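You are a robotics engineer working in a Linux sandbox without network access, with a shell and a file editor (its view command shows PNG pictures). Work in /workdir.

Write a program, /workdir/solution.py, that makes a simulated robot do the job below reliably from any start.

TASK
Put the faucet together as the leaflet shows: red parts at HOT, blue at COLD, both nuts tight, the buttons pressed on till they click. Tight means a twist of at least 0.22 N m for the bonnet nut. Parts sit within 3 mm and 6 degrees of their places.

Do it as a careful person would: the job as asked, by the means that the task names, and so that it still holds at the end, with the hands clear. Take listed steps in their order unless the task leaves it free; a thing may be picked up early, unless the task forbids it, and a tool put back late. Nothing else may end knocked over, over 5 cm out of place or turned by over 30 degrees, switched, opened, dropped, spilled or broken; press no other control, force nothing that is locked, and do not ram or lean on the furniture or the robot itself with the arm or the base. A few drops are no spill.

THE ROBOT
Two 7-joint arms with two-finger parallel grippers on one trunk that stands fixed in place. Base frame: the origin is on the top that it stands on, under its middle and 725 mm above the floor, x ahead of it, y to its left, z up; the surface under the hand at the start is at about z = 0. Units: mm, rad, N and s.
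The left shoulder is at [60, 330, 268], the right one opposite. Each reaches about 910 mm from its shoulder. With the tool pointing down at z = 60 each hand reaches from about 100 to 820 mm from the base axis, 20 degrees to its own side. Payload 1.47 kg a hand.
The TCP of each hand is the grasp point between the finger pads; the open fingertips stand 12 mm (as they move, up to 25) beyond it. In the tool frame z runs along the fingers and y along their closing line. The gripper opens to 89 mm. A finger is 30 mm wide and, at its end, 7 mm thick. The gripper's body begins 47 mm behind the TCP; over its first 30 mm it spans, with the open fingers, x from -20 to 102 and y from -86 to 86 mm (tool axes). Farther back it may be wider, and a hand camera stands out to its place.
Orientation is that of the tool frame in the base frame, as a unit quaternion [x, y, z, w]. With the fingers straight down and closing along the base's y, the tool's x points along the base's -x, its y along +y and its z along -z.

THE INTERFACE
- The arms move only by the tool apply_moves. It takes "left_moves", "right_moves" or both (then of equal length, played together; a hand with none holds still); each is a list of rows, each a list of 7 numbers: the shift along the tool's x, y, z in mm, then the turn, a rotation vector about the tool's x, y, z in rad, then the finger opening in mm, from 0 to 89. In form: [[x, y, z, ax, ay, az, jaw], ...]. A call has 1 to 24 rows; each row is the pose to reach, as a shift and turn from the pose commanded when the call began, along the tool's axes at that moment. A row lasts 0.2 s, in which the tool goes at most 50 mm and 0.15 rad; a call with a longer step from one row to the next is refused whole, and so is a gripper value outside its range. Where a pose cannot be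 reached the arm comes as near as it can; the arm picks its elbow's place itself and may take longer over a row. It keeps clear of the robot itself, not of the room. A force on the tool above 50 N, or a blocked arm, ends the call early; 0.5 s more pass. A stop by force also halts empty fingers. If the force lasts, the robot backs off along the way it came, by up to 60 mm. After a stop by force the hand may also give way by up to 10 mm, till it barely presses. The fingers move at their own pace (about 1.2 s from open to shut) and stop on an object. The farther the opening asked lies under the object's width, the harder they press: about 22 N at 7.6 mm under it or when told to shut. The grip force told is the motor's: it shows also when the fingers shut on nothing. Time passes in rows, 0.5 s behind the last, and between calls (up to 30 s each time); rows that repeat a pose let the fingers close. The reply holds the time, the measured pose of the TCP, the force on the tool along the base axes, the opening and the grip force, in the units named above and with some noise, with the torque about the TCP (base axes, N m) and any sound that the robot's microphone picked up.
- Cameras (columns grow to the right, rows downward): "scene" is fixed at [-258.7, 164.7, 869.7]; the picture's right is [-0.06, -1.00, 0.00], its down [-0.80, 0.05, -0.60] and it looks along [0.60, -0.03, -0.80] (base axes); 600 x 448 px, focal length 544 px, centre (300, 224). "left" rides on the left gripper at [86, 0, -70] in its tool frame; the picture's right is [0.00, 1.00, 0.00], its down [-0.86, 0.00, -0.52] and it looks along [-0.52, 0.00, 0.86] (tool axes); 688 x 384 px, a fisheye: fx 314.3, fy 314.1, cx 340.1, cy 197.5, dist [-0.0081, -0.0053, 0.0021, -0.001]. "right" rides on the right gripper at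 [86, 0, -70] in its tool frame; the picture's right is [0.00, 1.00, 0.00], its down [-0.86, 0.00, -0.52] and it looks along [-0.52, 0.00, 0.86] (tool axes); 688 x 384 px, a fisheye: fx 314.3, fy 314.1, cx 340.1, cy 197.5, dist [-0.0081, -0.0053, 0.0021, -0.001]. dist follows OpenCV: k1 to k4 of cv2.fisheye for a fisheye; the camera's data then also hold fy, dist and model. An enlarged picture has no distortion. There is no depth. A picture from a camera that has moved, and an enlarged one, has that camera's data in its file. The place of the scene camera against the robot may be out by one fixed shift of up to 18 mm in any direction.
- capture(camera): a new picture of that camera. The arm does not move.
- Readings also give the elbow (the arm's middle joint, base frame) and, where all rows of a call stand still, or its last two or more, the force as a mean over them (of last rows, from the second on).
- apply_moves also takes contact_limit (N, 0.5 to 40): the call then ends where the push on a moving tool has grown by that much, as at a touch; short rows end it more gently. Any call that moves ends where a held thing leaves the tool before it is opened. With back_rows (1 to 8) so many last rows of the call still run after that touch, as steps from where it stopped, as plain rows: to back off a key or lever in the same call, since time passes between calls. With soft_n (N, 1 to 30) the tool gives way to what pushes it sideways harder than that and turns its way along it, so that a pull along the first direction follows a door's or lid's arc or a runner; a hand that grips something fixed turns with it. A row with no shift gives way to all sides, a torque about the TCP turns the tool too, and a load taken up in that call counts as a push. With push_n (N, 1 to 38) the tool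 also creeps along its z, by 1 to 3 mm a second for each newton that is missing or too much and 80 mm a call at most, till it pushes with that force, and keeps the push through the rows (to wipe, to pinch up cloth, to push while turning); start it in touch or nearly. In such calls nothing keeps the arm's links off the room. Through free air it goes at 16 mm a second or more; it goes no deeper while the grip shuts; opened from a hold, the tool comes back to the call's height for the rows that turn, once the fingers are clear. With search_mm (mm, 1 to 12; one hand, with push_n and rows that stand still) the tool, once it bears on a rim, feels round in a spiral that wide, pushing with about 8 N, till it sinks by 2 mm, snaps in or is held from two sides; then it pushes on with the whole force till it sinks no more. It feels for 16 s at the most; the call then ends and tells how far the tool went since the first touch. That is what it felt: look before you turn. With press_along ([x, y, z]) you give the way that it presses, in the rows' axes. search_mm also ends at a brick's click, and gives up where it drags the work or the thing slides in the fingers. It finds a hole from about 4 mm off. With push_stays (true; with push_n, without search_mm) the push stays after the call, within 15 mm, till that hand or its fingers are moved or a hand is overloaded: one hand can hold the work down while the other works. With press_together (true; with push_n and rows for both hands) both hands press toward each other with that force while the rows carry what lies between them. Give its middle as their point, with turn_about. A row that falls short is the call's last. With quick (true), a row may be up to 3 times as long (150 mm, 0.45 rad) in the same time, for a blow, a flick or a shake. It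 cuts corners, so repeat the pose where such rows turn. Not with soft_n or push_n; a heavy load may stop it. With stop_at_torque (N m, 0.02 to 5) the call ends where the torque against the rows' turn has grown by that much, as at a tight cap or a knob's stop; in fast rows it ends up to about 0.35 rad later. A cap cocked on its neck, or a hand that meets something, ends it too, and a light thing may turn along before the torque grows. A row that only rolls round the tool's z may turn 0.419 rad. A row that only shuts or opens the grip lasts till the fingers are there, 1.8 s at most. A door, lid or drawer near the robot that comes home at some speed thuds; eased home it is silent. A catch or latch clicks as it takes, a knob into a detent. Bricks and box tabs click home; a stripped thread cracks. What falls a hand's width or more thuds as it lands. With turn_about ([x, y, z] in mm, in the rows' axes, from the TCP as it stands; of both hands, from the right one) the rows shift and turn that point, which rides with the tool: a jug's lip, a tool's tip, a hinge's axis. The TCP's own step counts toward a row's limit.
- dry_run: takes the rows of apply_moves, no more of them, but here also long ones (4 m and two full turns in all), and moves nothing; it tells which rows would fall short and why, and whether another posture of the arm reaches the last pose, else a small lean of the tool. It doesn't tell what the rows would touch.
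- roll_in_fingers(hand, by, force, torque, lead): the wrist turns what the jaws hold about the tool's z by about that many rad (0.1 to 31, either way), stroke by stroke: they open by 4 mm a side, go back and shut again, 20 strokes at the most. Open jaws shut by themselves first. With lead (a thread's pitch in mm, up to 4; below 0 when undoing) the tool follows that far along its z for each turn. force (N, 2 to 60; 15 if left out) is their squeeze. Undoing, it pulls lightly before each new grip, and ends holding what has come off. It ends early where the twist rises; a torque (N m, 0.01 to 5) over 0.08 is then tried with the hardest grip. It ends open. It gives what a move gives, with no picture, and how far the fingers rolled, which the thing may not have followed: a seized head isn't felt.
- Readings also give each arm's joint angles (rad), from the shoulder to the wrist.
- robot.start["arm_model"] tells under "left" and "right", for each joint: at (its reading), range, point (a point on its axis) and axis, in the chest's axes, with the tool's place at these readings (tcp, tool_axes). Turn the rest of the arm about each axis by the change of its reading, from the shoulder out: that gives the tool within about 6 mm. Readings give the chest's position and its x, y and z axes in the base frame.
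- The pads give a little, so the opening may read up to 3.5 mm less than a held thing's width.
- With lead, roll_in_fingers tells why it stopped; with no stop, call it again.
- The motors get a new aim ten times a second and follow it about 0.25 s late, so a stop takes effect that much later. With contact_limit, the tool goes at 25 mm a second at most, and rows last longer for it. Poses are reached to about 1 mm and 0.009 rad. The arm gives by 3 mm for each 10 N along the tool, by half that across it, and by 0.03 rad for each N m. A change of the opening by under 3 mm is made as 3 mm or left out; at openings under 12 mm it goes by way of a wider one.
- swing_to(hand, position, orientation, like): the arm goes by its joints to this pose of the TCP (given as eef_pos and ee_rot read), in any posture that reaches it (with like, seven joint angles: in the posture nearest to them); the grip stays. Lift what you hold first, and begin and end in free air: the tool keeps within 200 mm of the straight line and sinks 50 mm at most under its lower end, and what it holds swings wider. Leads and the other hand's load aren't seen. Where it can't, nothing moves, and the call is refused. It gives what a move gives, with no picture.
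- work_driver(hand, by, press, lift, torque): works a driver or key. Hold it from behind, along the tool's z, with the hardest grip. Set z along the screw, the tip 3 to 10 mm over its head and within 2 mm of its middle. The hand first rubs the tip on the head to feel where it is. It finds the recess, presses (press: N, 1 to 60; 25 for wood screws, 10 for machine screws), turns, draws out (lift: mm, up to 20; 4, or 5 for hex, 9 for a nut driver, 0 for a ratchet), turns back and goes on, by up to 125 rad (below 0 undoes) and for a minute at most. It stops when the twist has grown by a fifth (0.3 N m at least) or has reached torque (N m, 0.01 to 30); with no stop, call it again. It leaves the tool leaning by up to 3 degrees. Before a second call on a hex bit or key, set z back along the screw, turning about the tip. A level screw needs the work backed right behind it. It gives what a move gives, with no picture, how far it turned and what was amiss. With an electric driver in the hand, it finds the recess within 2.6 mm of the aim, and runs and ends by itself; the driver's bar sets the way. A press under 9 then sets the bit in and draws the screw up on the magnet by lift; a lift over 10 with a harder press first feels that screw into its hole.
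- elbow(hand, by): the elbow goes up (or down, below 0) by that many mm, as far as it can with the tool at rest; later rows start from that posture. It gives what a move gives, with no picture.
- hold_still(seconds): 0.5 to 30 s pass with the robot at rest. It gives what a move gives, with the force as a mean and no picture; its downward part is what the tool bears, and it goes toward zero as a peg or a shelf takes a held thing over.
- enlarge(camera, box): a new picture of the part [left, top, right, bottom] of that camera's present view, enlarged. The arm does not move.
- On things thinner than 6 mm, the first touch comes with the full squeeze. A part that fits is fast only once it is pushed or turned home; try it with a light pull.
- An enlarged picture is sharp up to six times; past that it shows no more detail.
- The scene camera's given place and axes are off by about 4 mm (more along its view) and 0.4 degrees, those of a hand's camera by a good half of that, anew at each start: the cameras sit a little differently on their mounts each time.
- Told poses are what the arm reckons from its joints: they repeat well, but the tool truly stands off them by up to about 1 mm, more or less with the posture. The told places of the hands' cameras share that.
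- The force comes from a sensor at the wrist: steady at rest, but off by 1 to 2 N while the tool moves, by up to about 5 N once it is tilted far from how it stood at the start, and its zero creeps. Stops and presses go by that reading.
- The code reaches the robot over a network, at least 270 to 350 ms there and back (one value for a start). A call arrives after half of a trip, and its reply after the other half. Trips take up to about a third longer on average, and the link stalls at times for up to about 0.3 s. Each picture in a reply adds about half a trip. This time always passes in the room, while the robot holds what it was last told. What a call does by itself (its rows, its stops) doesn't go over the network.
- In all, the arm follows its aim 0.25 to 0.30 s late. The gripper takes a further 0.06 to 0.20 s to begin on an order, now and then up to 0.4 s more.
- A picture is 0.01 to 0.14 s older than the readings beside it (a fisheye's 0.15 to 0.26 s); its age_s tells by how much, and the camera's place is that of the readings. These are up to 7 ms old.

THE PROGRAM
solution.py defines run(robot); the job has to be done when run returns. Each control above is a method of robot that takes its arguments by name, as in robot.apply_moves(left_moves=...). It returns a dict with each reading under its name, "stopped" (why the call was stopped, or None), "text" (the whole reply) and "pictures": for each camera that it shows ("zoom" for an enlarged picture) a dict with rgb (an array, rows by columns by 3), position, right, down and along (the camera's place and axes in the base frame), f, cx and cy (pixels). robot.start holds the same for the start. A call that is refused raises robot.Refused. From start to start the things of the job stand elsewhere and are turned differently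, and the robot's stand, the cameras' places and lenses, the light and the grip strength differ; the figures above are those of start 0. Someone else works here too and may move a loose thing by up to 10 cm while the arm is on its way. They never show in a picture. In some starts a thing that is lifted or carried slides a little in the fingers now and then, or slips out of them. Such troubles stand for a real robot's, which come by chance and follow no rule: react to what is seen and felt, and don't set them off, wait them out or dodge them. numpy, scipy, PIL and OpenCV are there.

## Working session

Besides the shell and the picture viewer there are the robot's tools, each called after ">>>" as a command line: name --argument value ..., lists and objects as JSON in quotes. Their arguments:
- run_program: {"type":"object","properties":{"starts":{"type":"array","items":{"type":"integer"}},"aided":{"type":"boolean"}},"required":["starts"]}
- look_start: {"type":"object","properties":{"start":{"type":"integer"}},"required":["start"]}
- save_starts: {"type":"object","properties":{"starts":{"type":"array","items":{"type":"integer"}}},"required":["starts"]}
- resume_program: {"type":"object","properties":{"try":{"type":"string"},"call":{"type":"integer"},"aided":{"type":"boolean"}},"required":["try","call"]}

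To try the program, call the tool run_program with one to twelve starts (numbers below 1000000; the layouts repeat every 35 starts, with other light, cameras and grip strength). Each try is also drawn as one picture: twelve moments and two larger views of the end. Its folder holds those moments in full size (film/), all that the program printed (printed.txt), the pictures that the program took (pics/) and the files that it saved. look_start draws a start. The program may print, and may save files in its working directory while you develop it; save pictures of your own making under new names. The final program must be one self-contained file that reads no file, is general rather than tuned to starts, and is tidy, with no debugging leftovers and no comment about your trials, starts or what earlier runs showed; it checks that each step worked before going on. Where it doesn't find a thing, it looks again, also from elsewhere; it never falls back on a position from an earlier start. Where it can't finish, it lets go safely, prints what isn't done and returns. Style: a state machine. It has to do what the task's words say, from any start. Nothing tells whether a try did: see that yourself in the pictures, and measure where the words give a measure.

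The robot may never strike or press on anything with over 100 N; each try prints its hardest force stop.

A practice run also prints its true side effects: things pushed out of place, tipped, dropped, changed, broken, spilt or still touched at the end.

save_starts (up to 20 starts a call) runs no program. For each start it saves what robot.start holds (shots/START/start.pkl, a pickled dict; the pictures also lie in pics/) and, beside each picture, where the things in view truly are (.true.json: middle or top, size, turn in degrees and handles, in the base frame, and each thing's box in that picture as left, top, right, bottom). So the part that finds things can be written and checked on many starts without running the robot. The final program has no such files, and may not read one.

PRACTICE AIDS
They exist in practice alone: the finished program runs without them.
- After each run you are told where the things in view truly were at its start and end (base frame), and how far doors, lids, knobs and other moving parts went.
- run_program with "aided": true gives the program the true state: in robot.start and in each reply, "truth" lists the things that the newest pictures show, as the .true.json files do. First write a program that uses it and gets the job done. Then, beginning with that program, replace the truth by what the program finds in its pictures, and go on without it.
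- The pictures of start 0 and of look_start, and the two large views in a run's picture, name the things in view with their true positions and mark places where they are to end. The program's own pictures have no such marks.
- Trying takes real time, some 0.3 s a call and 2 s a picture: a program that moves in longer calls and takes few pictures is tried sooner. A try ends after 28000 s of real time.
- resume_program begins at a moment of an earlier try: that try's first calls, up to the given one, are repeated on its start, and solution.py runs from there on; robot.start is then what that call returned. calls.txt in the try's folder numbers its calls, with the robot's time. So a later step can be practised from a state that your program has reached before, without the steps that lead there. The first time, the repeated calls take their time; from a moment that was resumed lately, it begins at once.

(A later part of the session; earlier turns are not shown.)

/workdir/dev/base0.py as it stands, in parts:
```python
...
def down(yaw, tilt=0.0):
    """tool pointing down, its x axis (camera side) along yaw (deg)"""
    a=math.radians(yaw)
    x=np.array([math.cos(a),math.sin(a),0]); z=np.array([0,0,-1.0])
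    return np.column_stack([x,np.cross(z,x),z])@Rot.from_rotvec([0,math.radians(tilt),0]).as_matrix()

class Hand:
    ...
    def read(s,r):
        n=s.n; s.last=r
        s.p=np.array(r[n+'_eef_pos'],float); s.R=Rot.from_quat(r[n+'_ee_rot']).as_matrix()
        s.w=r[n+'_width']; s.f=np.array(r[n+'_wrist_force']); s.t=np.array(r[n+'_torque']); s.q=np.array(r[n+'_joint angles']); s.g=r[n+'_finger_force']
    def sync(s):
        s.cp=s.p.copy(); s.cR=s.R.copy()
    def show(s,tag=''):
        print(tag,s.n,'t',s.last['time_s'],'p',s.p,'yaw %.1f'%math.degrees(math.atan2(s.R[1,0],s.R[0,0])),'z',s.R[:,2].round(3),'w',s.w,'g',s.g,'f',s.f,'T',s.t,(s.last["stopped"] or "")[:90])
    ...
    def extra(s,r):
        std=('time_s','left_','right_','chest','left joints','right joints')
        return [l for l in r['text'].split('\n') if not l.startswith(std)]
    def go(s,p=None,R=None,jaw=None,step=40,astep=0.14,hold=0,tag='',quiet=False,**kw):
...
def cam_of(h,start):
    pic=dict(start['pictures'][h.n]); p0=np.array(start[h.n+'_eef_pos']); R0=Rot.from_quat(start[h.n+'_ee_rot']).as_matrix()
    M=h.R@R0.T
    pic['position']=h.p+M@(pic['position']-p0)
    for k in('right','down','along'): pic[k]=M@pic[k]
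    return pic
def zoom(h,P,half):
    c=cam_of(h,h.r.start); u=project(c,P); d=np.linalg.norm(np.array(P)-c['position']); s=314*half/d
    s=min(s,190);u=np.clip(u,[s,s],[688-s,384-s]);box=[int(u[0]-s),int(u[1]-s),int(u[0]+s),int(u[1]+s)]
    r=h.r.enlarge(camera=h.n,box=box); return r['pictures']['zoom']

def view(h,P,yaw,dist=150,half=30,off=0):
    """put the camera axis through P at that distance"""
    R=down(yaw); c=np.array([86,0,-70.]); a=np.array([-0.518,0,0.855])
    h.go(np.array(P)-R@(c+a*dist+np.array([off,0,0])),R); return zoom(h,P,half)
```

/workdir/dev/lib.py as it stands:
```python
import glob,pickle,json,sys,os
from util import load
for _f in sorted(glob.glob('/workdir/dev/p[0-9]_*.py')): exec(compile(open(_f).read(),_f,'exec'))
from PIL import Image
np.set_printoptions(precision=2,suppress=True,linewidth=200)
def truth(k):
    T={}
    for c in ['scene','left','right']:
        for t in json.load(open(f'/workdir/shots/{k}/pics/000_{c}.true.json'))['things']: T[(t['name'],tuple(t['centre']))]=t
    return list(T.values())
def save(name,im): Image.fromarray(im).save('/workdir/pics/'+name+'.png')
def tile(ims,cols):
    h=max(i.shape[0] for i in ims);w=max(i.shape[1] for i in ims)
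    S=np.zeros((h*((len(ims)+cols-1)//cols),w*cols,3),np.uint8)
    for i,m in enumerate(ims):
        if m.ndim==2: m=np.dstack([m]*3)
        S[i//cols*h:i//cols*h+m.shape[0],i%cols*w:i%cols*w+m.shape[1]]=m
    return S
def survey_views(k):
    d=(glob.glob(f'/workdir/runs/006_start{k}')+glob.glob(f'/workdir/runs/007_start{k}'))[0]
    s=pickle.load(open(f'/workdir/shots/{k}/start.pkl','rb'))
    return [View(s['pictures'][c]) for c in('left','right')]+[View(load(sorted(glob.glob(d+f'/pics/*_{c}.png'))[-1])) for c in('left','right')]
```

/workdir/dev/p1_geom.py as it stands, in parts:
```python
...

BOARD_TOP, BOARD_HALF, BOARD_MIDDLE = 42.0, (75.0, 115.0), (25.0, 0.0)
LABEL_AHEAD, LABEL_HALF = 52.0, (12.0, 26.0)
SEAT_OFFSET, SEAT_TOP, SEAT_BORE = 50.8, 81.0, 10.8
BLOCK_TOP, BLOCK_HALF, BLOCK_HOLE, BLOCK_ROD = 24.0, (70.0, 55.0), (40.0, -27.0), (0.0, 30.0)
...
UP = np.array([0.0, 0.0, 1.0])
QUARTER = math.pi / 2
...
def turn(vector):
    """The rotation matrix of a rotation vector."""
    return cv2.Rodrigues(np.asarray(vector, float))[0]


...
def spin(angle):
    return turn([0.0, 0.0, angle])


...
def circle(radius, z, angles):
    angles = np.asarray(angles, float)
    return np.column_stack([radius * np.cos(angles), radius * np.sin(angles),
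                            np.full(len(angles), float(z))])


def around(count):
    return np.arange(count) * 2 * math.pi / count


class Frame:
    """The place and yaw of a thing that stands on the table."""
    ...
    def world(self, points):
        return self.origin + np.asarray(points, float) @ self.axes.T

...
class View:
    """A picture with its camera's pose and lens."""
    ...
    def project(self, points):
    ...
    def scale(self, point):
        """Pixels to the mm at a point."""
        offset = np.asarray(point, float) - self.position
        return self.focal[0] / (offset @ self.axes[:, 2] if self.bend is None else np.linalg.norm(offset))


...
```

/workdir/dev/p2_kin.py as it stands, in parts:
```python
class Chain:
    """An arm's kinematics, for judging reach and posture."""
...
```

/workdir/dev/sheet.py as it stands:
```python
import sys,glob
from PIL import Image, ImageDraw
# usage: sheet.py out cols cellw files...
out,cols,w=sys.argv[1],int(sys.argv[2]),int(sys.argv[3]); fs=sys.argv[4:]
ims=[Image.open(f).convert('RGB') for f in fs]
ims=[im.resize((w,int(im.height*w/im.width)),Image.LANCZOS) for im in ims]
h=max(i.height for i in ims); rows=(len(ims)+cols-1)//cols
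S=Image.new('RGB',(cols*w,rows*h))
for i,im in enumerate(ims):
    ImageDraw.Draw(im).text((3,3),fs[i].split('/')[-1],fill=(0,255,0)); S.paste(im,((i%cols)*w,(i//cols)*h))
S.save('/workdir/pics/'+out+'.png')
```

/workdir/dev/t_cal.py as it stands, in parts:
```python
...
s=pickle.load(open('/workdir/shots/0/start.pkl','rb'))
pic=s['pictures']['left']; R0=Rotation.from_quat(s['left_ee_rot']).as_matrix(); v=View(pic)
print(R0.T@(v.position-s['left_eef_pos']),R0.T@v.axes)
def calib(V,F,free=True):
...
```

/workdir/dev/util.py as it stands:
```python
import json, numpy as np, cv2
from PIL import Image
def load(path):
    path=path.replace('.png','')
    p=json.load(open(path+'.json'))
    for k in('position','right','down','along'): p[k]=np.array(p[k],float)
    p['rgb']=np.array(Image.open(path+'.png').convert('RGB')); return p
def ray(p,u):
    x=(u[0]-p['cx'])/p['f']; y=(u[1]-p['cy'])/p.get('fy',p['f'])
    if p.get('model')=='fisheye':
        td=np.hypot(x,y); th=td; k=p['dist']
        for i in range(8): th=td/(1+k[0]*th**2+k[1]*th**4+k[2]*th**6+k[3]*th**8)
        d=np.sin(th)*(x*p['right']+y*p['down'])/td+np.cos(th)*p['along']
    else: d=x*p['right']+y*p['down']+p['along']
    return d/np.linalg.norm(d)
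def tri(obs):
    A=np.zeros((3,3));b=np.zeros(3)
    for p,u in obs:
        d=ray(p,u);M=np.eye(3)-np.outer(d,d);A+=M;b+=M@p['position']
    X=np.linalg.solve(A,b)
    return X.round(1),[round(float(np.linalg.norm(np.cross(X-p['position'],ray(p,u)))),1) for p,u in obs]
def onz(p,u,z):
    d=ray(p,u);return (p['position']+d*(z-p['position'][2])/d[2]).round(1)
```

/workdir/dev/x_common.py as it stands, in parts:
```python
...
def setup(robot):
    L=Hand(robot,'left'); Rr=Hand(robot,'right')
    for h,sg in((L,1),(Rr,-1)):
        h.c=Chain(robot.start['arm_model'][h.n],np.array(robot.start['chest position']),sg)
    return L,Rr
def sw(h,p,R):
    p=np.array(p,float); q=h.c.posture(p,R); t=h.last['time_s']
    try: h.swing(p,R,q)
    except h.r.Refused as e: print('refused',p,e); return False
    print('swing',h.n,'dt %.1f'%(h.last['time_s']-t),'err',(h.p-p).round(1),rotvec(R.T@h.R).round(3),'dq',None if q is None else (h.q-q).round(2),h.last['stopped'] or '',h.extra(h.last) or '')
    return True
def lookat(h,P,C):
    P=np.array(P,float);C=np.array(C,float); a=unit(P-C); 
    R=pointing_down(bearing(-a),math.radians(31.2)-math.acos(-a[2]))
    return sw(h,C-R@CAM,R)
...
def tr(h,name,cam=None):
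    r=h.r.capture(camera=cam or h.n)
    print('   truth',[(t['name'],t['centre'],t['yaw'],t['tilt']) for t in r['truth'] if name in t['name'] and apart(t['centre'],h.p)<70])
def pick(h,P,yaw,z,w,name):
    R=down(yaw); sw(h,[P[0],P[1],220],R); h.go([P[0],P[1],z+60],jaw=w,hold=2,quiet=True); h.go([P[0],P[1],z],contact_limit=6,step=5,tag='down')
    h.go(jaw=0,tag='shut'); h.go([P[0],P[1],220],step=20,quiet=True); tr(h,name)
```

>>> run_program --starts '[19]' --aided true

```text
start 19: the program ran to its end; ended at 104 s after 55 calls; force stops 0; side effects: faucet nut0 is still touched; picture: runs/008_start19/film.png
truly, at the start (base frame, mm): red cartridge middle [575.0, 194.0, 34.0], turned -76.0 degrees; cross handle middle [382.0, -69.0, 12.0], turned -3.0 degrees; blue cartridge middle [226.0, -19.0, 34.0], turned -35.0 degrees; cross handle middle [179.0, -153.0, 12.0], turned 143.0 degrees; pop-up rod middle [504.0, 228.0, 45.0], turned -132.0 degrees; bonnet nut middle [239.0, 180.0, 7.0], turned -146.0 degrees; red index button middle [236.0, -116.0, 6.0], turned -175.0 degrees; bonnet nut middle [101.0, -7.0, 7.0], turned 81.0 degrees; blue index button middle [302.0, -165.0, 6.0], turned -121.0 degrees; drilled block middle [481.0, 248.0, 20.0], turned -132.0 degrees; leaflet middle [605.0, -89.0, 133.0], turned -138.0 degrees
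truly, at the end (base frame, mm): red cartridge middle [411.0, 85.0, 91.0], turned -135.0 degrees; cross handle middle [382.0, -69.0, 12.0], turned -3.0 degrees; blue cartridge middle [226.0, -19.0, 34.0], turned -35.0 degrees; cross handle middle [179.0, -153.0, 12.0], turned 143.0 degrees; pop-up rod middle [504.0, 228.0, 45.0], turned -132.0 degrees; bonnet nut middle [411.0, 85.0, 84.0], turned 124.0 degrees; red index button middle [236.0, -116.0, 6.0], turned -175.0 degrees; bonnet nut middle [101.0, -7.0, 7.0], turned 81.0 degrees; blue index button middle [302.0, -165.0, 6.0], turned -121.0 degrees; drilled block middle [481.0, 248.0, 20.0], turned -132.0 degrees; leaflet middle [605.0, -89.0, 133.0], turned -138.0 degrees; chrome polish bottle middle [247.0, -530.0, 85.0], turned -135.0 degrees
  0.01  0.   -0.01]  
down left t 50.5 p [574.8 194.1  69.8] yaw 13.9 z [-0.002 -0.004 -1.   ] w 30.1 g 0.0 f [0.2 0.  0.3] T [-0.01  0.02  0.01] 
shut left t 52.2 p [575.  194.1  69.7] yaw 13.9 z [-0.002 -0.004 -1.   ] w 7.9 g 28.2 f [ 0.1 -0.1  0.2] T [0.03 0.01 0.  ] 
   truth [('red cartridge', [575.0, 194.0, 185.0], -76.0, 0)]
swing left dt 2.6 err [-0.1 -0.2 -0.3] [ 0.003  0.001 -0.004] dq [ 0.   -0.    0.    0.   -0.   -0.    0.01]  
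fix left t 60.1 p [410.5  86.2 159.5] yaw -44.9 z [-0.     0.004 -1.   ] w 7.9 g 28.1 f [0.8 0.  0. ] T [0.   0.12 0.  ] 
fix left t 61.4 p [411.6  84.7 159.6] yaw -44.8 z [-0.008 -0.003 -1.   ] w 7.9 g 27.3 f [0.4 0.  0.1] T [0.   0.05 0.  ] 
   truth [('red cartridge', [412.0, 85.0, 124.0], -135.0, 0)]
insert left t 67.4 p [411.4  85.3 126.2] yaw -44.9 z [-0.008 -0.003 -1.   ] w 7.9 g 27.7 f [-0.2  0.2  0.5] T [0.   0.02 0.  ] stopped in row 19 (left hand): the force on the tool changed by as much as was asked; the 
   truth [('red cartridge', [411.0, 85.0, 91.0], -135.0, 0)]
push left t 70.0 p [411.5  85.1 126.2] yaw -44.9 z [-0.008  0.001 -1.   ] w 7.9 g 28.5 f [-4.3  3.1 10.8] T [0.15 0.21 0.  ] 
   truth [('red cartridge', [412.0, 85.0, 91.0], -135.0, 0)]
open left t 72.5 p [411.4  85.3 126.1] yaw -44.9 z [-0.007 -0.001 -1.   ] w 24.8 g 0.0 f [ 0.6 -0.1  0.4] T [0.02 0.09 0.  ] 
   truth [('red cartridge', [411.0, 85.0, 91.0], -135.0, 0)]
swing left dt 4.0 err [-0.3 -0.3 -0.3] [-0.002  0.004 -0.003] dq [-0.04 -0.    0.04  0.    0.03 -0.   -0.02]  
down left t 83.6 p [238.8 180.1  26. ] yaw 45.1 z [ 0.001  0.003 -1.   ] w 54.7 g 0.0 f [ 0.4  0.3 -0.5] T [-0.05  0.05  0.01] 
shut left t 85.8 p [239.  179.9  26.2] yaw 45.1 z [ 0.001  0.003 -1.   ] w 38.9 g 26.7 f [0.6 0.3 0.4] T [-0.02  0.1   0.  ] 
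   truth [('bonnet nut', [239.0, 180.0, 201.0], -146.0, 0)]
swing left dt 3.5 err [ 0.2 -0.3  0.5] [0.001 0.002 0.   ] dq [ 0.03 -0.   -0.03  0.   -0.   -0.    0.  ]  
fix left t 94.8 p [411.2  85.6 160. ] yaw -44.9 z [ 0. -0. -1.] w 38.9 g 27.1 f [ 0.4  0.2 -0.4] T [-0.02  0.05  0.  ] 
fix left t 96.0 p [411.2  86.1 159.8] yaw -45.4 z [ 0. -0. -1.] w 38.9 g 27.0 f [ 0.6 -0.1  0.1] T [0.01 0.08 0.  ] 
   truth [('bonnet nut', [411.0, 86.0, 141.0], 124.0, 0)]
nut on left t 102.3 p [410.7  85.3 102.8] yaw -45.4 z [ 0. -0. -1.] w 38.9 g 26.9 f [0.4 0.  0.6] T [-0.01  0.08 -0.01] stopped in row 20 (left hand): the force on the tool changed by as much as was asked; the 
   truth [('bonnet nut', [411.0, 85.0, 84.0], 124.0, 0)]
```

```bash
cd /workdir; grep -v '^swing' runs/008_start19/printed.txt | cut -c1-170 | head -16; tail -1 runs/008_start19/calls.txt; cd runs/008_start19/pics;  python3 /workdir/dev/sheet.py a 4 400 $(ls *zoom.png | tail -4)
```

```text
cal [-1.1989, 1.807, 2.8013, 0.0063, -0.0028, -0.001, 375.3044, 49.7399, 2.3557] 7 0.23731718397027926
seat left t 33.3 p [411.3  86.  105.3] yaw -44.9 z [ 0. -0. -1.] w 8.8 g 0.1 f [ 0.7 -0.2  0.6] T [0.03 0.11 0.  ] stopped in row 12 (left hand): the force on the tool ch
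board left t 41.4 p [400.3 159.3  65.3] yaw -44.9 z [ 0.002 -0.001 -1.   ] w 8.8 g 0.1 f [ 0.8 -0.1  0.7] T [0.01 0.11 0.01] stopped in row 13 (left hand): the force on t
down left t 50.5 p [574.8 194.1  69.8] yaw 13.9 z [-0.002 -0.004 -1.   ] w 30.1 g 0.0 f [0.2 0.  0.3] T [-0.01  0.02  0.01] 
shut left t 52.2 p [575.  194.1  69.7] yaw 13.9 z [-0.002 -0.004 -1.   ] w 7.9 g 28.2 f [ 0.1 -0.1  0.2] T [0.03 0.01 0.  ] 
   truth [('red cartridge', [575.0, 194.0, 185.0], -76.0, 0)]
fix left t 60.1 p [410.5  86.2 159.5] yaw -44.9 z [-0.     0.004 -1.   ] w 7.9 g 28.1 f [0.8 0.  0. ] T [0.   0.12 0.  ] 
fix left t 61.4 p [411.6  84.7 159.6] yaw -44.8 z [-0.008 -0.003 -1.   ] w 7.9 g 27.3 f [0.4 0.  0.1] T [0.   0.05 0.  ] 
   truth [('red cartridge', [412.0, 85.0, 124.0], -135.0, 0)]
insert left t 67.4 p [411.4  85.3 126.2] yaw -44.9 z [-0.008 -0.003 -1.   ] w 7.9 g 27.7 f [-0.2  0.2  0.5] T [0.   0.02 0.  ] stopped in row 19 (left hand): the force on
   truth [('red cartridge', [411.0, 85.0, 91.0], -135.0, 0)]
push left t 70.0 p [411.5  85.1 126.2] yaw -44.9 z [-0.008  0.001 -1.   ] w 7.9 g 28.5 f [-4.3  3.1 10.8] T [0.15 0.21 0.  ] 
   truth [('red cartridge', [412.0, 85.0, 91.0], -135.0, 0)]
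open left t 72.5 p [411.4  85.3 126.1] yaw -44.9 z [-0.007 -0.001 -1.   ] w 24.8 g 0.0 f [ 0.6 -0.1  0.4] T [0.02 0.09 0.  ] 
   truth [('red cartridge', [411.0, 85.0, 91.0], -135.0, 0)]
down left t 83.6 p [238.8 180.1  26. ] yaw 45.1 z [ 0.001  0.003 -1.   ] w 54.7 g 0.0 f [ 0.4  0.3 -0.5] T [-0.05  0.05  0.01] 
55 103.3 s enlarge
```

View /workdir/pics/a.png

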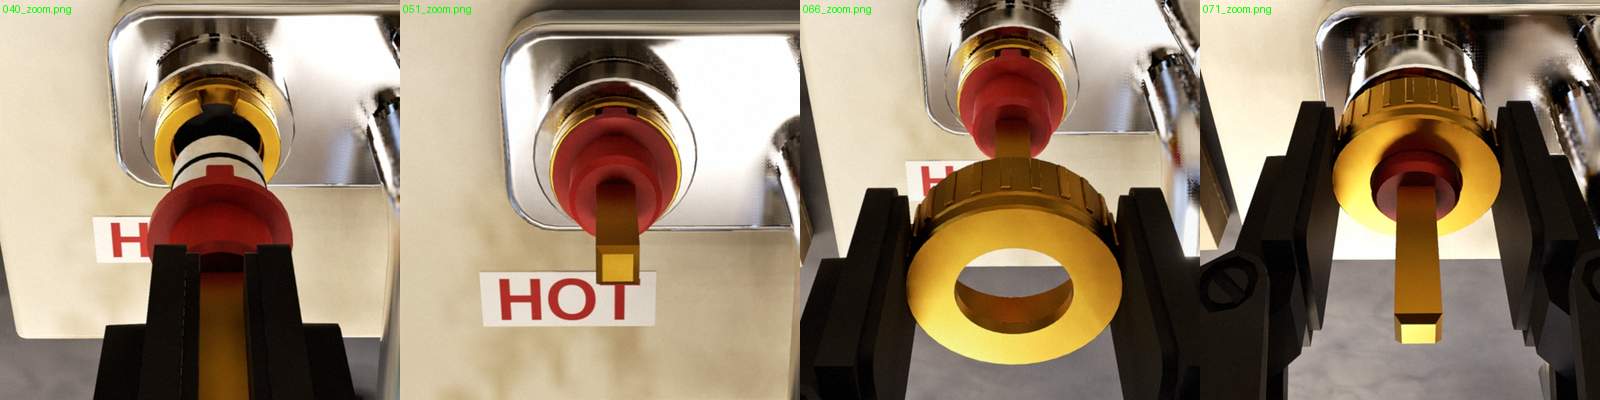

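```bash
cd /workdir/dev; cat >> lib.py <<'E'
def corrected(v,p):
    w=View.__new__(View); w.__dict__=dict(v.__dict__); p=np.array(p); w.position=v.position+v.axes@p[:3]; w.axes=v.axes@turn(p[3:6]); return w
def draw(v,im,P,col=(0,255,0),closed=True):
    cv2.polylines(im,[np.round(v.project(P)*16).astype(np.int32)],closed,col,1,cv2.LINE_AA,4)
CAL0=[2.08,-1.26,-0.66,0,np.radians(.09),0]; F0=Frame([376.08,48.54,0],np.radians(135.1))
CAL19=[-1.1989, 1.807, 2.8013, 0.0063, -0.0028, -0.001]; F19=Frame([375.3,49.74,0],2.3557)
E
python3 - <<'E'
from lib import *
ims=[]
V=[corrected(View(load(f'/workdir/runs/004_start0/pics/{n}_zoom')),CAL0) for n in('013','029','021')]
V+=[corrected(View(load(f'/workdir/runs/004_start0/pics/{n}_left')),CAL0) for n in('009','025')]
for v in V:
    s=1 if v.bend is None else 2.5
    if s>1:
        v.rgb=cv2.resize(v.rgb,None,fx=s,fy=s,interpolation=cv2.INTER_CUBIC); v.focal=v.focal*s; v.centre=(v.centre+.5)*s-.5
    im=v.rgb.copy()
    draw(v,im,F0.world([[-50,-115,40],[100,-115,40],[100,115,40],[-50,115,40]]))
    draw(v,im,F0.world([[-26,-80,52],[26,-80,52],[26,80,52],[-26,80,52]]))
    draw(v,im,F0.world(circle(7,92,around(30))+[-17,0,0]))
    for sg in(1,-1):
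        draw(v,im,F0.world(circle(15.3,80,around(30))+[0,sg*50.8,0])); draw(v,im,F0.world(circle(20,69,around(30))+[0,sg*50.8,0]))
    for c in([6,0,60],[10,0,85],[30,0,100],[60,0,110],[95,0,120]):
        P=F0.world(c); cv2.circle(im,tuple(np.round(v.project(P)).astype(int)),int(9*v.scale(P)),(255,0,255),1)
    if s>1:
        u=v.project(F0.world([40,0,80])).astype(int); y0=max(0,min(u[1]-344,960-688)); x0=max(0,u[0]-344); im=im[y0:y0+688,x0:x0+688]
    ims.append(cv2.resize(im,(520,520),interpolation=cv2.INTER_AREA))
save('a',tile([ims[0],ims[3],ims[4]],3))
E
```

```text
(no output)
```

View /workdir/pics/a.png

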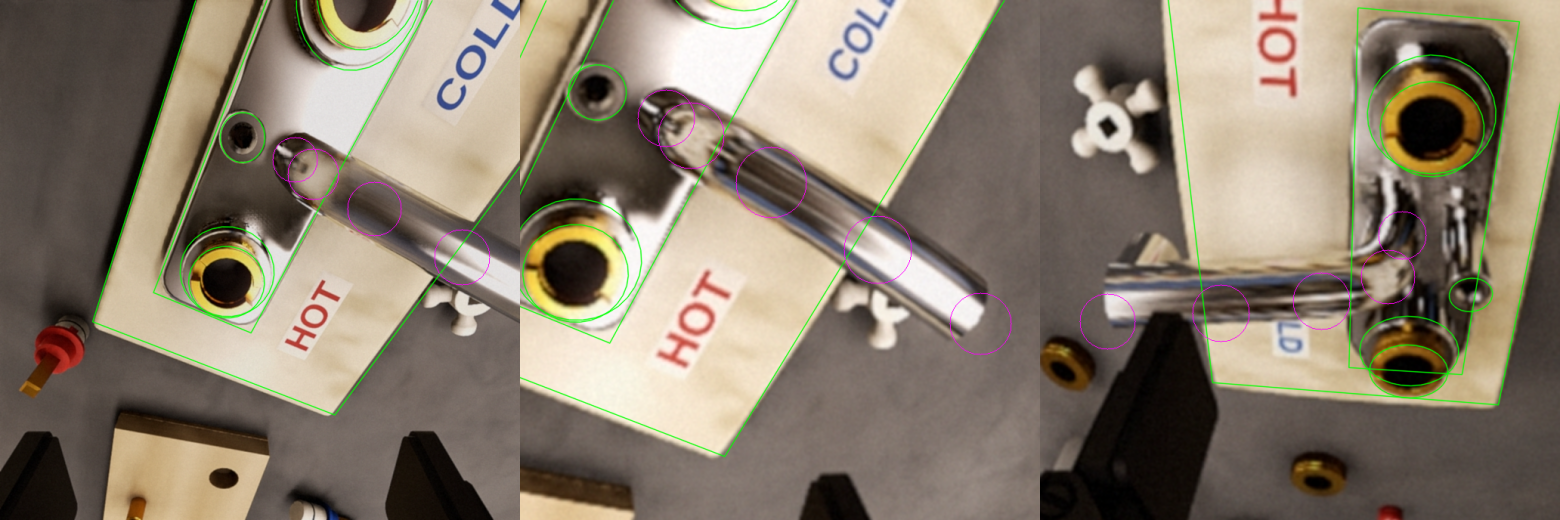

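```bash
cd /workdir/dev; sed -i 's/BOARD_TOP, BOARD_HALF, BOARD_MIDDLE = 42.0/BOARD_TOP, BOARD_HALF, BOARD_MIDDLE = 40.0/; s/50.8, 81.0, 10.8/50.8, 80.2, 10.5/' p1_geom.py
python3 - <<'E'
import pickle
s=pickle.load(open('/workdir/shots/19/start.pkl','rb'))
d={k:s[k] for k in('arm_model','chest position','left_eef_pos','left_ee_rot','right_eef_pos','right_ee_rot')}
d['pictures']={c:{k:(v.tolist() if hasattr(v,'tolist') else v) for k,v in s['pictures'][c].items() if k!='rgb'} for c in('left','right')}
open('/workdir/dev/s19.py','w').write('S0=%r\nfor _p in S0["pictures"].values():\n    for _k in ("position","right","down","along"): _p[_k]=np.array(_p[_k])\n'%d)
s=open('/workdir/dev/base0.py').read().replace("cam_of(h,h.r.start)","cam_of(h,globals().get('S0',h.r.start))"); open('/workdir/dev/base0.py','w').write(s)
s=open('/workdir/dev/x_common.py').read().replace("Chain(robot.start['arm_model'][h.n],np.array(robot.start['chest position']),sg)","Chain(globals().get('S0',robot.start)['arm_model'][h.n],np.array([0,0,268.]),sg)"); open('/workdir/dev/x_common.py','w').write(s)
E
cat > e6.py <<'E'
def run(robot):
    print(list(robot.start))
    robot.start=robot.hold_still(seconds=0.5)
    L,Rr=setup(robot); L.jaw=0
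    F=Frame([375.3,49.74,0],2.3557); fy=135; S=F.world([0,-50.8,0]); R=down(fy+180)
    L.go(push_n=4,hold=2,tag='push')
    for i in range(3):
        r=robot.roll_in_fingers(hand='left',by=12,force=20,torque=0.3,lead=1.5); L.read(r); L.show('roll'); print(L.extra(r)); tr(L,'nut')
        if 'tight' in r['text'] or r['stopped']: break
    L.sync(); L.jaw=L.w; L.go(L.p+[0,0,100],tag='up'); zoom(L,S+[0,0,100],40)
    pick(L,[382,-69],-3-90,28,72,'handle')
    sw(L,S+[0,0,220],R); L.go(S+[0,0,165],quiet=True); zoom(L,S+[0,0,135],40); tr(L,'handle')
    L.go(L.cp-[0,0,50],step=3,contact_limit=4,tag='handle on'); tr(L,'handle')
    L.go(push_n=10,hold=5,tag='push'); tr(L,'handle')
    L.go(jaw=68,tag='open'); L.go(S+[0,0,220],quiet=True); tr(L,'handle'); zoom(L,S+[0,0,110],40)
    pick(L,[236,-116],-175+90,27.5,35,'red index')
    sw(L,[330,100,300],down(-90,80)); lookat(Rr,L.p+L.R[:,2]*25,L.p+L.R[:,2]*200+[0,0,10]); zoom(Rr,L.p+L.R[:,2]*25,20); sw(Rr,[300,-380,400],down(-150))
    sw(L,S+[0,0,220],R); L.go(S+[0,0,165],quiet=True); zoom(L,S+[0,0,135],30); tr(L,'index')
    L.go(L.cp-[0,0,40],step=2,contact_limit=3,tag='button on'); tr(L,'index')
    for n in (8,14,20,28):
        L.go(push_n=n,hold=4,tag='push %d'%n); tr(L,'index')
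    L.go(jaw=30,tag='open'); L.go(S+[0,0,220],quiet=True); tr(L,'index'); zoom(L,S+[0,0,110],40)
    pick(L,[504,228],45,97,30,'rod')
    T=F.world([-17,0,0]); sw(L,T+[0,0,230],R); L.go(T+[0,0,195],quiet=True); zoom(L,T+[0,0,125],50); tr(L,'rod')
    L.go(L.cp-[0,0,70],step=3,contact_limit=3,tag='rod in'); tr(L,'rod')
    L.go(jaw=24,tag='open'); L.go(T+[0,0,230],quiet=True); tr(L,'rod'); zoom(L,T+[0,0,110],60)
    robot.enlarge(camera='scene',box=[200,150,400,300])
E
cat p1_geom.py p2_kin.py p4_fine.py base0.py x_common.py s19.py e6.py > ../solution.py
```

```text
(no output)
```

>>> resume_program --try "008_start19" --call 55 --aided true

```text
start 19: the program ran to its end; ended at 300 s after 71 calls; force stops 0; side effects: none; picture: runs/009_start19/film.png
truly, at the start (base frame, mm): red cartridge middle [575.0, 194.0, 34.0], turned -76.0 degrees; cross handle middle [382.0, -69.0, 12.0], turned -3.0 degrees; blue cartridge middle [226.0, -19.0, 34.0], turned -35.0 degrees; cross handle middle [179.0, -153.0, 12.0], turned 143.0 degrees; pop-up rod middle [504.0, 228.0, 45.0], turned -132.0 degrees; bonnet nut middle [239.0, 180.0, 7.0], turned -146.0 degrees; red index button middle [236.0, -116.0, 6.0], turned -175.0 degrees; bonnet nut middle [101.0, -7.0, 7.0], turned 81.0 degrees; blue index button middle [302.0, -165.0, 6.0], turned -121.0 degrees; drilled block middle [481.0, 248.0, 20.0], turned -132.0 degrees; leaflet middle [605.0, -89.0, 133.0], turned -138.0 degrees
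truly, at the end (base frame, mm): red cartridge middle [411.0, 85.0, 91.0], turned -135.0 degrees; cross handle middle [438.0, -31.0, 12.0], turned -6.0 degrees; blue cartridge middle [226.0, -19.0, 34.0], turned -35.0 degrees; cross handle middle [179.0, -153.0, 12.0], turned 143.0 degrees; pop-up rod middle [387.0, 38.0, 96.0], turned 139.0 degrees; bonnet nut middle [411.0, 85.0, 79.0], turned 105.0 degrees; red index button middle [411.0, 85.0, 126.0], turned -135.0 degrees; bonnet nut middle [101.0, -7.0, 7.0], turned 81.0 degrees; blue index button middle [302.0, -165.0, 6.0], turned -121.0 degrees; leaflet middle [605.0, -89.0, 133.0], turned -138.0 degrees; drilled block middle [481.0, 248.0, 20.0], turned -132.0 degrees; chrome polish bottle middle [247.0, -530.0, 85.0], turned -135.0 degrees
 left dt 9.5 err [ 0.1  0.1 -0.5] [-0.004 -0.     0.002] dq [-0.  0.  0.  0.  0. -0. -0.]  
   truth [('red index button', [412.0, 86.0, 144.0], -135.0, 1)]
button on left t 258.8 p [411.4  85.3 148.3] yaw -45.1 z [-0.002 -0.004 -1.   ] w 18.7 g 28.1 f [0.2 0.4 1.1] T [-0.02  0.09  0.  ] stopped in row 11 (left hand): the force on the tool changed by as much as was asked; the 
   truth [('red index button', [412.0, 85.0, 127.0], -135.0, 1)]
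push 8 left t 261.2 p [411.   85.4 147.2] yaw -45.1 z [-0.001 -0.002 -1.   ] w 18.7 g 27.8 f [-3.5  2.5  7.2] T [0.09 0.14 0.  ] 
    ['heard: snap']
   truth [('red index button', [411.0, 85.0, 126.0], -135.0, 0)]
push 14 left t 263.7 p [411.   85.3 147. ] yaw -45.1 z [-0.002 -0.004 -1.   ] w 18.7 g 27.4 f [-5.3  4.1 13.1] T [ 0.07  0.2  -0.01] 
   truth [('red index button', [411.0, 85.0, 126.0], -135.0, 0)]
push 20 left t 266.1 p [412.3  84.  142.1] yaw -45.1 z [ 0.001 -0.007 -1.   ] w 18.7 g 27.8 f [-3.8  2.1 15.3] T [0.02 0.24 0.01] 
   truth [('red index button', [411.0, 85.0, 126.0], -135.0, 0)]
push 28 left t 268.5 p [414.   82.2 127.8] yaw -45.0 z [ 0.009 -0.01  -1.   ] w 18.4 g 27.4 f [-2.  -0.7 16.3] T [-0.01  0.15  0.02] 
   truth [('red index button', [411.0, 85.0, 126.0], -135.0, 0)]
open left t 271.0 p [414.   82.2 127.7] yaw -45.0 z [ 0.009 -0.01  -1.   ] w 30.4 g 0.1 f [ 0.8  0.7 -0.1] T [-0.1   0.11  0.01] 
   truth [('red index button', [411.0, 85.0, 126.0], -135.0, 0)]
swing left dt 3.5 err [-0.1  0.4 -0.3] [-0.002 -0.001 -0.003] dq [ 0.11 -0.   -0.11  0.   -0.   -0.    0.  ]  
down left t 281.1 p [504.  228.2  96.9] yaw 45.0 z [ 0.001 -0.002 -1.   ] w 30.4 g 0.0 f [ 0.2  0.2 -0.2] T [-0.03  0.02  0.  ] 
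shut left t 282.7 p [504.1 228.1  97.1] yaw 45.0 z [ 0.002  0.001 -1.   ] w 14.0 g 28.4 f [0.4 0.4 0.1] T [-0.06  0.04  0.01] 
   truth [('pop-up rod', [503.0, 228.0, 168.0], -132.0, 0)]
swing left dt 2.8 err [-0.3 -0.4  0.5] [ 0.002 -0.001  0.003] dq [-0.05 -0.    0.05 -0.    0.    0.   -0.01]  
   truth [('pop-up rod', [387.0, 39.0, 143.0], 138.0, 0)]
rod in left t 294.6 p [387.6  37.1 148. ] yaw -45.0 z [ 0. -0. -1.] w 14.0 g 28.0 f [ 0.6 -0.4  0.4] T [-0.04  0.03  0.01] stopped in row 18 (left hand): the force on the tool changed by as much as was asked; the 
   truth [('pop-up rod', [387.0, 38.0, 96.0], 139.0, 0)]
open left t 296.5 p [386.8  38.  148. ] yaw -45.0 z [-0.002  0.001 -1.   ] w 23.6 g 0.1 f [0.8 0.2 0.1] T [-0.02  0.12  0.01] 
   truth [('pop-up rod', [387.0, 38.0, 96.0], 139.0, 0)]
```

```bash
cd /workdir; head -22 runs/009_start19/printed.txt | grep -v '^swing' | cut -c1-330; cd runs/009_start19/pics;  python3 /workdir/dev/sheet.py a 4 400 $(ls *zoom.png | tail -9 | sed '3d')
```

```text
['stopped', 'text', 'time_s', 'left_eef_pos', 'left_ee_rot', 'left_wrist_force', 'left_torque', 'left_width', 'left_finger_force', 'left_joint angles', 'left_elbow', 'right_eef_pos', 'right_ee_rot', 'right_wrist_force', 'right_torque', 'right_width', 'right_finger_force', 'right_joint angles', 'right_elbow', 'chest position', 'c
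push left t 106.3 p [410.4  85.5 102.8] yaw -45.4 z [ 0. -0. -1.] w 38.9 g 27.1 f [-1.4  1.5  5. ] T [ 0.01  0.13 -0.01] 
roll left t 158.5 p [410.5  85.3 101.2] yaw -13.0 z [-0.008  0.003 -1.   ] w 58.0 g 0.1 f [ 0.4  0.  -0.3] T [0.   0.06 0.  ] 
['fingers rolled: 12.008', 'strokes: 6']
   truth [('bonnet nut', [411.0, 85.0, 81.0], 157.0, 0)]
roll left t 198.1 p [411.1  85.2  99.7] yaw -14.0 z [-0.008  0.001 -1.   ] w 58.0 g 0.0 f [0.7 0.1 0.4] T [-0.01  0.1   0.01] the twist at the wrist rose to the torque asked for
['fingers rolled: 7.191', 'strokes: 5', 'stopped: the twist at the wrist rose to the torque asked for']
   truth [('bonnet nut', [411.0, 85.0, 79.0], 105.0, 0)]
up left t 200.2 p [410.4  85.8 199.7] yaw -14.0 z [-0.008  0.001 -1.   ] w 58.0 g 0.0 f [ 0.5  0.4 -0.2] T [-0.05  0.08  0.  ] 
down left t 207.8 p [382.5 -68.7  58.2] yaw -93.1 z [-0.001  0.001 -1.   ] w 72.4 g 1.0 f [0.5 0.6 1.3] T [ 0.02  0.1  -0.02] stopped in row 8 (left hand): the force on the tool changed by as much as was asked; the c
shut left t 209.8 p [381.8 -68.9  58.4] yaw -93.2 z [-0.004 -0.001 -1.   ] w 0.0 g 20.1 f [ 0.4  0.1 -0.2] T [-0.01  0.06  0.01] 
   truth [('cross handle', [438.0, -31.0, 12.0], -6.0, 0)]
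   truth []
handle on left t 219.7 p [411.1  85.7 149.4] yaw -45.0 z [ 0.003 -0.003 -1.   ] w 0.0 g 22.0 f [0.3 0.5 0.7] T [-0.05  0.06  0.01] stopped in row 7 (left hand): the force on the tool changed by as much as was asked; the c
   truth []
push left t 222.3 p [411.5  84.8 149.3] yaw -45.0 z [ 0.003 -0.003 -1.   ] w 0.0 g 21.7 f [-2.5  1.3  9.5] T [ 0.03  0.17 -0.01] 
   truth []
open left t 225.4 p [411.3  85.1 149.2] yaw -45.0 z [ 0.002 -0.001 -1.   ] w 68.0 g 0.1 f [0.2 0.1 0.2] T [0.   0.03 0.02] 
   truth []
```

View /workdir/pics/a.png

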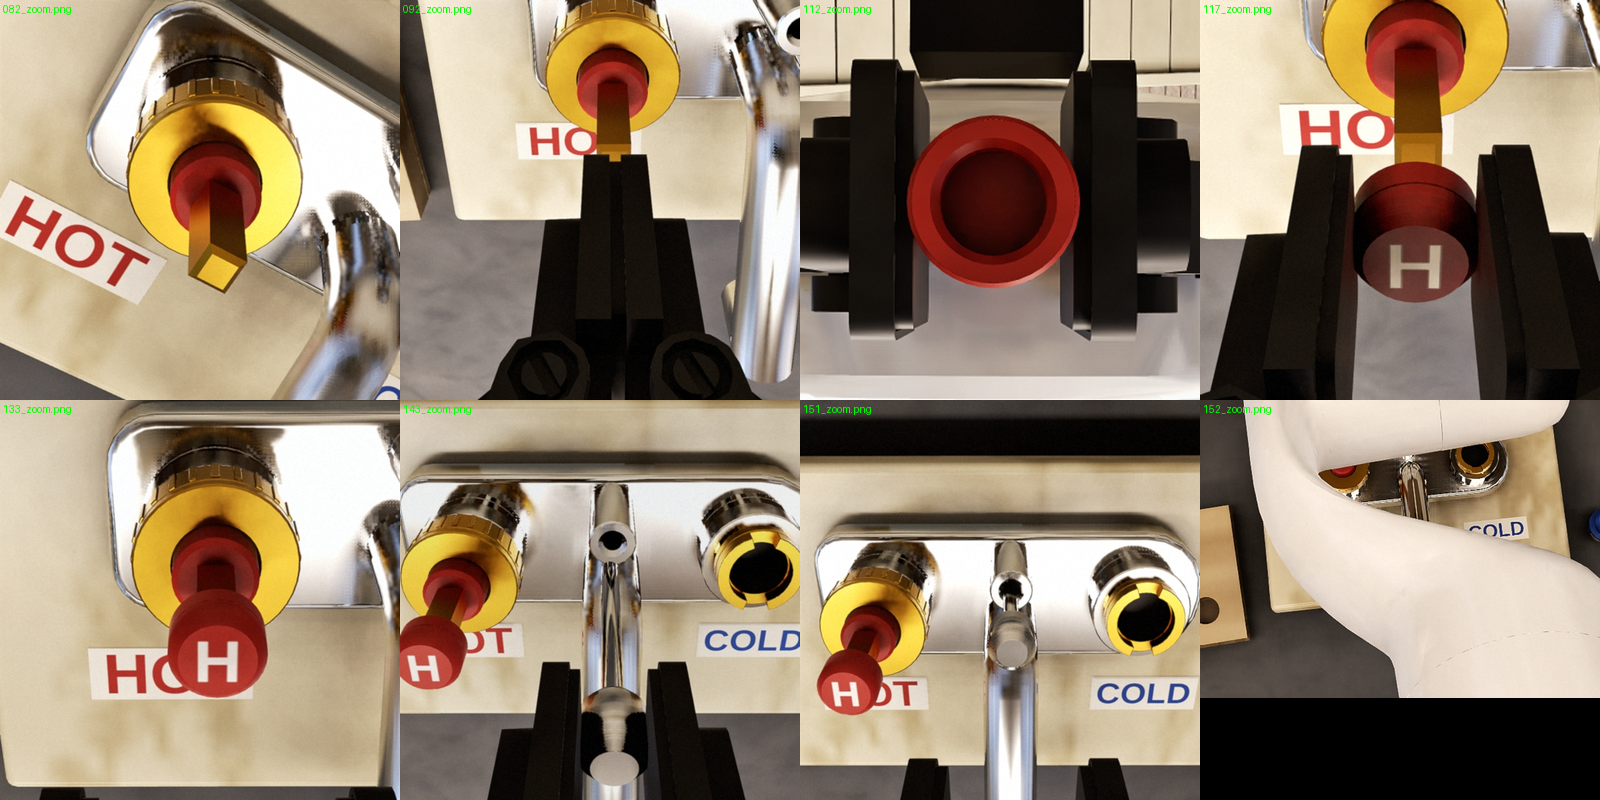

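```bash
cd /workdir/dev
cat > p5_parts.py <<'E'
# --------------------------------------------------------------------------
# The parts' shapes, and fitting them to pictures. A part's frame has its origin
# in the middle of its foot and z along its axis.
# --------------------------------------------------------------------------

def lathe(*profile, sides=28):
    """Points of a convex body of revolution, from (radius, z) pairs."""
    return np.vstack([circle(radius, z, around(sides)) for radius, z in profile])


def cuboid(low, high):
    return np.array([[x, y, z] for x in (low[0], high[0]) for y in (low[1], high[1])
                     for z in (low[2], high[2])], float)


def handle_arms():
    level = turn([0.0, QUARTER, 0.0])
    pieces = (lathe((4.5, 9), (4.5, 19), sides=12), lathe((4.5, 17), (6.5, 21), (6.5, 25), (4.0, 28), sides=12))
    return [("white", (piece @ level.T + 17.0 * UP) @ spin(yaw).T) for yaw in around(4) for piece in pieces]


class Shape:
    """Convex pieces with their colours, and flat marks as (colour, points, side that shows)."""

    def __init__(self, pieces, marks=()):
        self.pieces, self.marks = pieces, marks
        self.points = np.vstack([points for _, points in pieces])
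        self.height = self.points[:, 2].max()
        self.radius = np.hypot(self.points[:, 0], self.points[:, 1]).max()
        self.middle = self.height / 2 * UP
        self.size = np.linalg.norm(self.points - self.middle, axis=1).max()


SHAPES = {
    "cartridge": Shape([
        ("white", lathe((9.0, 0), (10.0, 1), (10.0, 20.5))),
        ("white", lathe((10.0, 20.5), (10.0, 24))),
        ("paint", cuboid((-3, 10, 20.5), (3, 13.7, 24))),
        ("paint", cuboid((-3, -13.7, 20.5), (3, -10, 24))),
        ("paint", lathe((14.0, 24), (14.0, 27.5))),
        ("paint", lathe((9.5, 27.5), (9.5, 39), (8.5, 40))),
        ("brass", np.vstack([cuboid((-4, -4, 40), (4, 4, 67.5)), cuboid((-3, -3, 68), (3, 3, 68.7))]))]),
    "nut": Shape([("brass", lathe((19.0, 0), (19.0, 12), (18.2, 14.5)))],
                 [("any", circle(10.6, 14.5, around(28)), 1), ("any", circle(17.0, 0, around(28)), -1)]),
    "handle": Shape([("white", lathe((11.0, 0), (11.0, 24)))] + handle_arms(),
                    [("dark", cuboid((-4.3, -4.3, 24), (4.3, 4.3, 24)), 1),
                     ("dark", cuboid((-4.3, -4.3, 0), (4.3, 4.3, 0)), -1)]),
    "button": Shape([("paint", lathe((9.5, 0), (9.5, 10), (7.8, 12)))],
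                    [("any", circle(6.8, 12, around(16)), 1)]),
    "rod": Shape([("metal", lathe((2.0, 0), (2.0, 63), sides=12)),
                  ("metal", lathe((2.0, 62), (7.0, 66), (7.0, 77), (5.0, 80)))]),
}


class Pose:
    def __init__(self, origin, axes):
        self.origin, self.axes = np.array(origin, float), np.array(axes, float)

    def world(self, points):
        return self.origin + np.asarray(points, float) @ self.axes.T

    def local(self, points):
        return (np.asarray(points, float) - self.origin) @ self.axes

    def carrying(self, inner):
        return Pose(self.world(inner.origin), self.axes @ inner.axes)

    def inverse(self):
        return Pose(-self.origin @ self.axes, self.axes.T)

    def moved(self, shift):
        return Pose(self.origin + shift, self.axes)


def draw_hull(canvas, pixels, value):
    hull = cv2.convexHull(np.round(np.clip(pixels, -2000, 4000) * 16).astype(np.int32))
    cv2.fillConvexPoly(canvas, hull, value, cv2.LINE_8, 4)


def render(shape, pose, view):
    """The part's picture as numbers of LABELS, 0 around it."""
    canvas = np.zeros(view.rgb.shape[:2], np.uint8)
    eye = pose.local(view.position)

    def depth(piece):
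        middle = piece[1].mean(0)
        level = round(abs(middle[2] - eye[2]), 1)
        return level, np.linalg.norm(middle - eye)

    for colour, points in sorted(shape.pieces, key=depth, reverse=True):
        draw_hull(canvas, view.project(pose.world(points)), LABELS[colour])
    for colour, points, side in shape.marks:
        if side * (eye[2] - points[0, 2]) > 0:
            draw_hull(canvas, view.project(pose.world(points)), LABELS[colour])
    return canvas


LABELS = {"white": 1, "paint": 2, "brass": 3, "dark": 4, "metal": 5, "any": 6}


E
cat >> lib.py <<'E'
def outline(im,lab,col=(0,255,0)):
    e=(lab!=np.roll(lab,1,0))|(lab!=np.roll(lab,1,1)); im=im.copy(); im[e]=col; return im
def crop(im,u,h):
    x,y=int(u[0]),int(u[1]); p=cv2.copyMakeBorder(im,h,h,h,h,cv2.BORDER_CONSTANT); return p[y:y+2*h,x:x+2*h]
def gam(im,g=.7): return (255*(im/255.)**g).astype(np.uint8)
E
python3 - <<'E'
from lib import *
from scipy.optimize import minimize
ims=[]
def show(f,kind,P,yaw,cal,h=200):
    v=corrected(View(load('/workdir/runs/'+f)),cal); pose=Pose(P,spin(math.radians(yaw))); s=SHAPES[kind]
    ims.append(cv2.resize(crop(outline(gam(v.rgb),render(s,pose,v)),v.project(pose.world(s.middle)),h),(400,400),interpolation=cv2.INTER_AREA))
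show('003_start0/pics/008_zoom','handle',[291,161,0],167,CAL0,200)
show('003_start0/pics/013_zoom','cartridge',[526,109,0],118,CAL0,140)
show('004_start0/pics/033_zoom','nut',[105,95,0],0,CAL0,320)
show('004_start0/pics/038_zoom','button',[163,-163,0],0,CAL0,240)
show('008_start19/pics/051_zoom','cartridge',F19.world([0,-50.8,56.2]),225,CAL19,200)
show('005_start0/pics/038_zoom','cartridge',[349.2,-20.5,218.7],0,[0]*6,260)
show('009_start19/pics/143_zoom','rod',F19.world([-17,0,103]),0,CAL19,340)
im=load('/workdir/runs/002_start0/pics/005_zoom')['rgb']; M=cv2.getRotationMatrix2D((260,250),37,2.2); M[:,2]+=(200-260,200-250); ims.append(cv2.warpAffine(im,M,(400,400),flags=cv2.INTER_CUBIC))
save('a',tile(ims,4))
E
```

```text
(no output)
```

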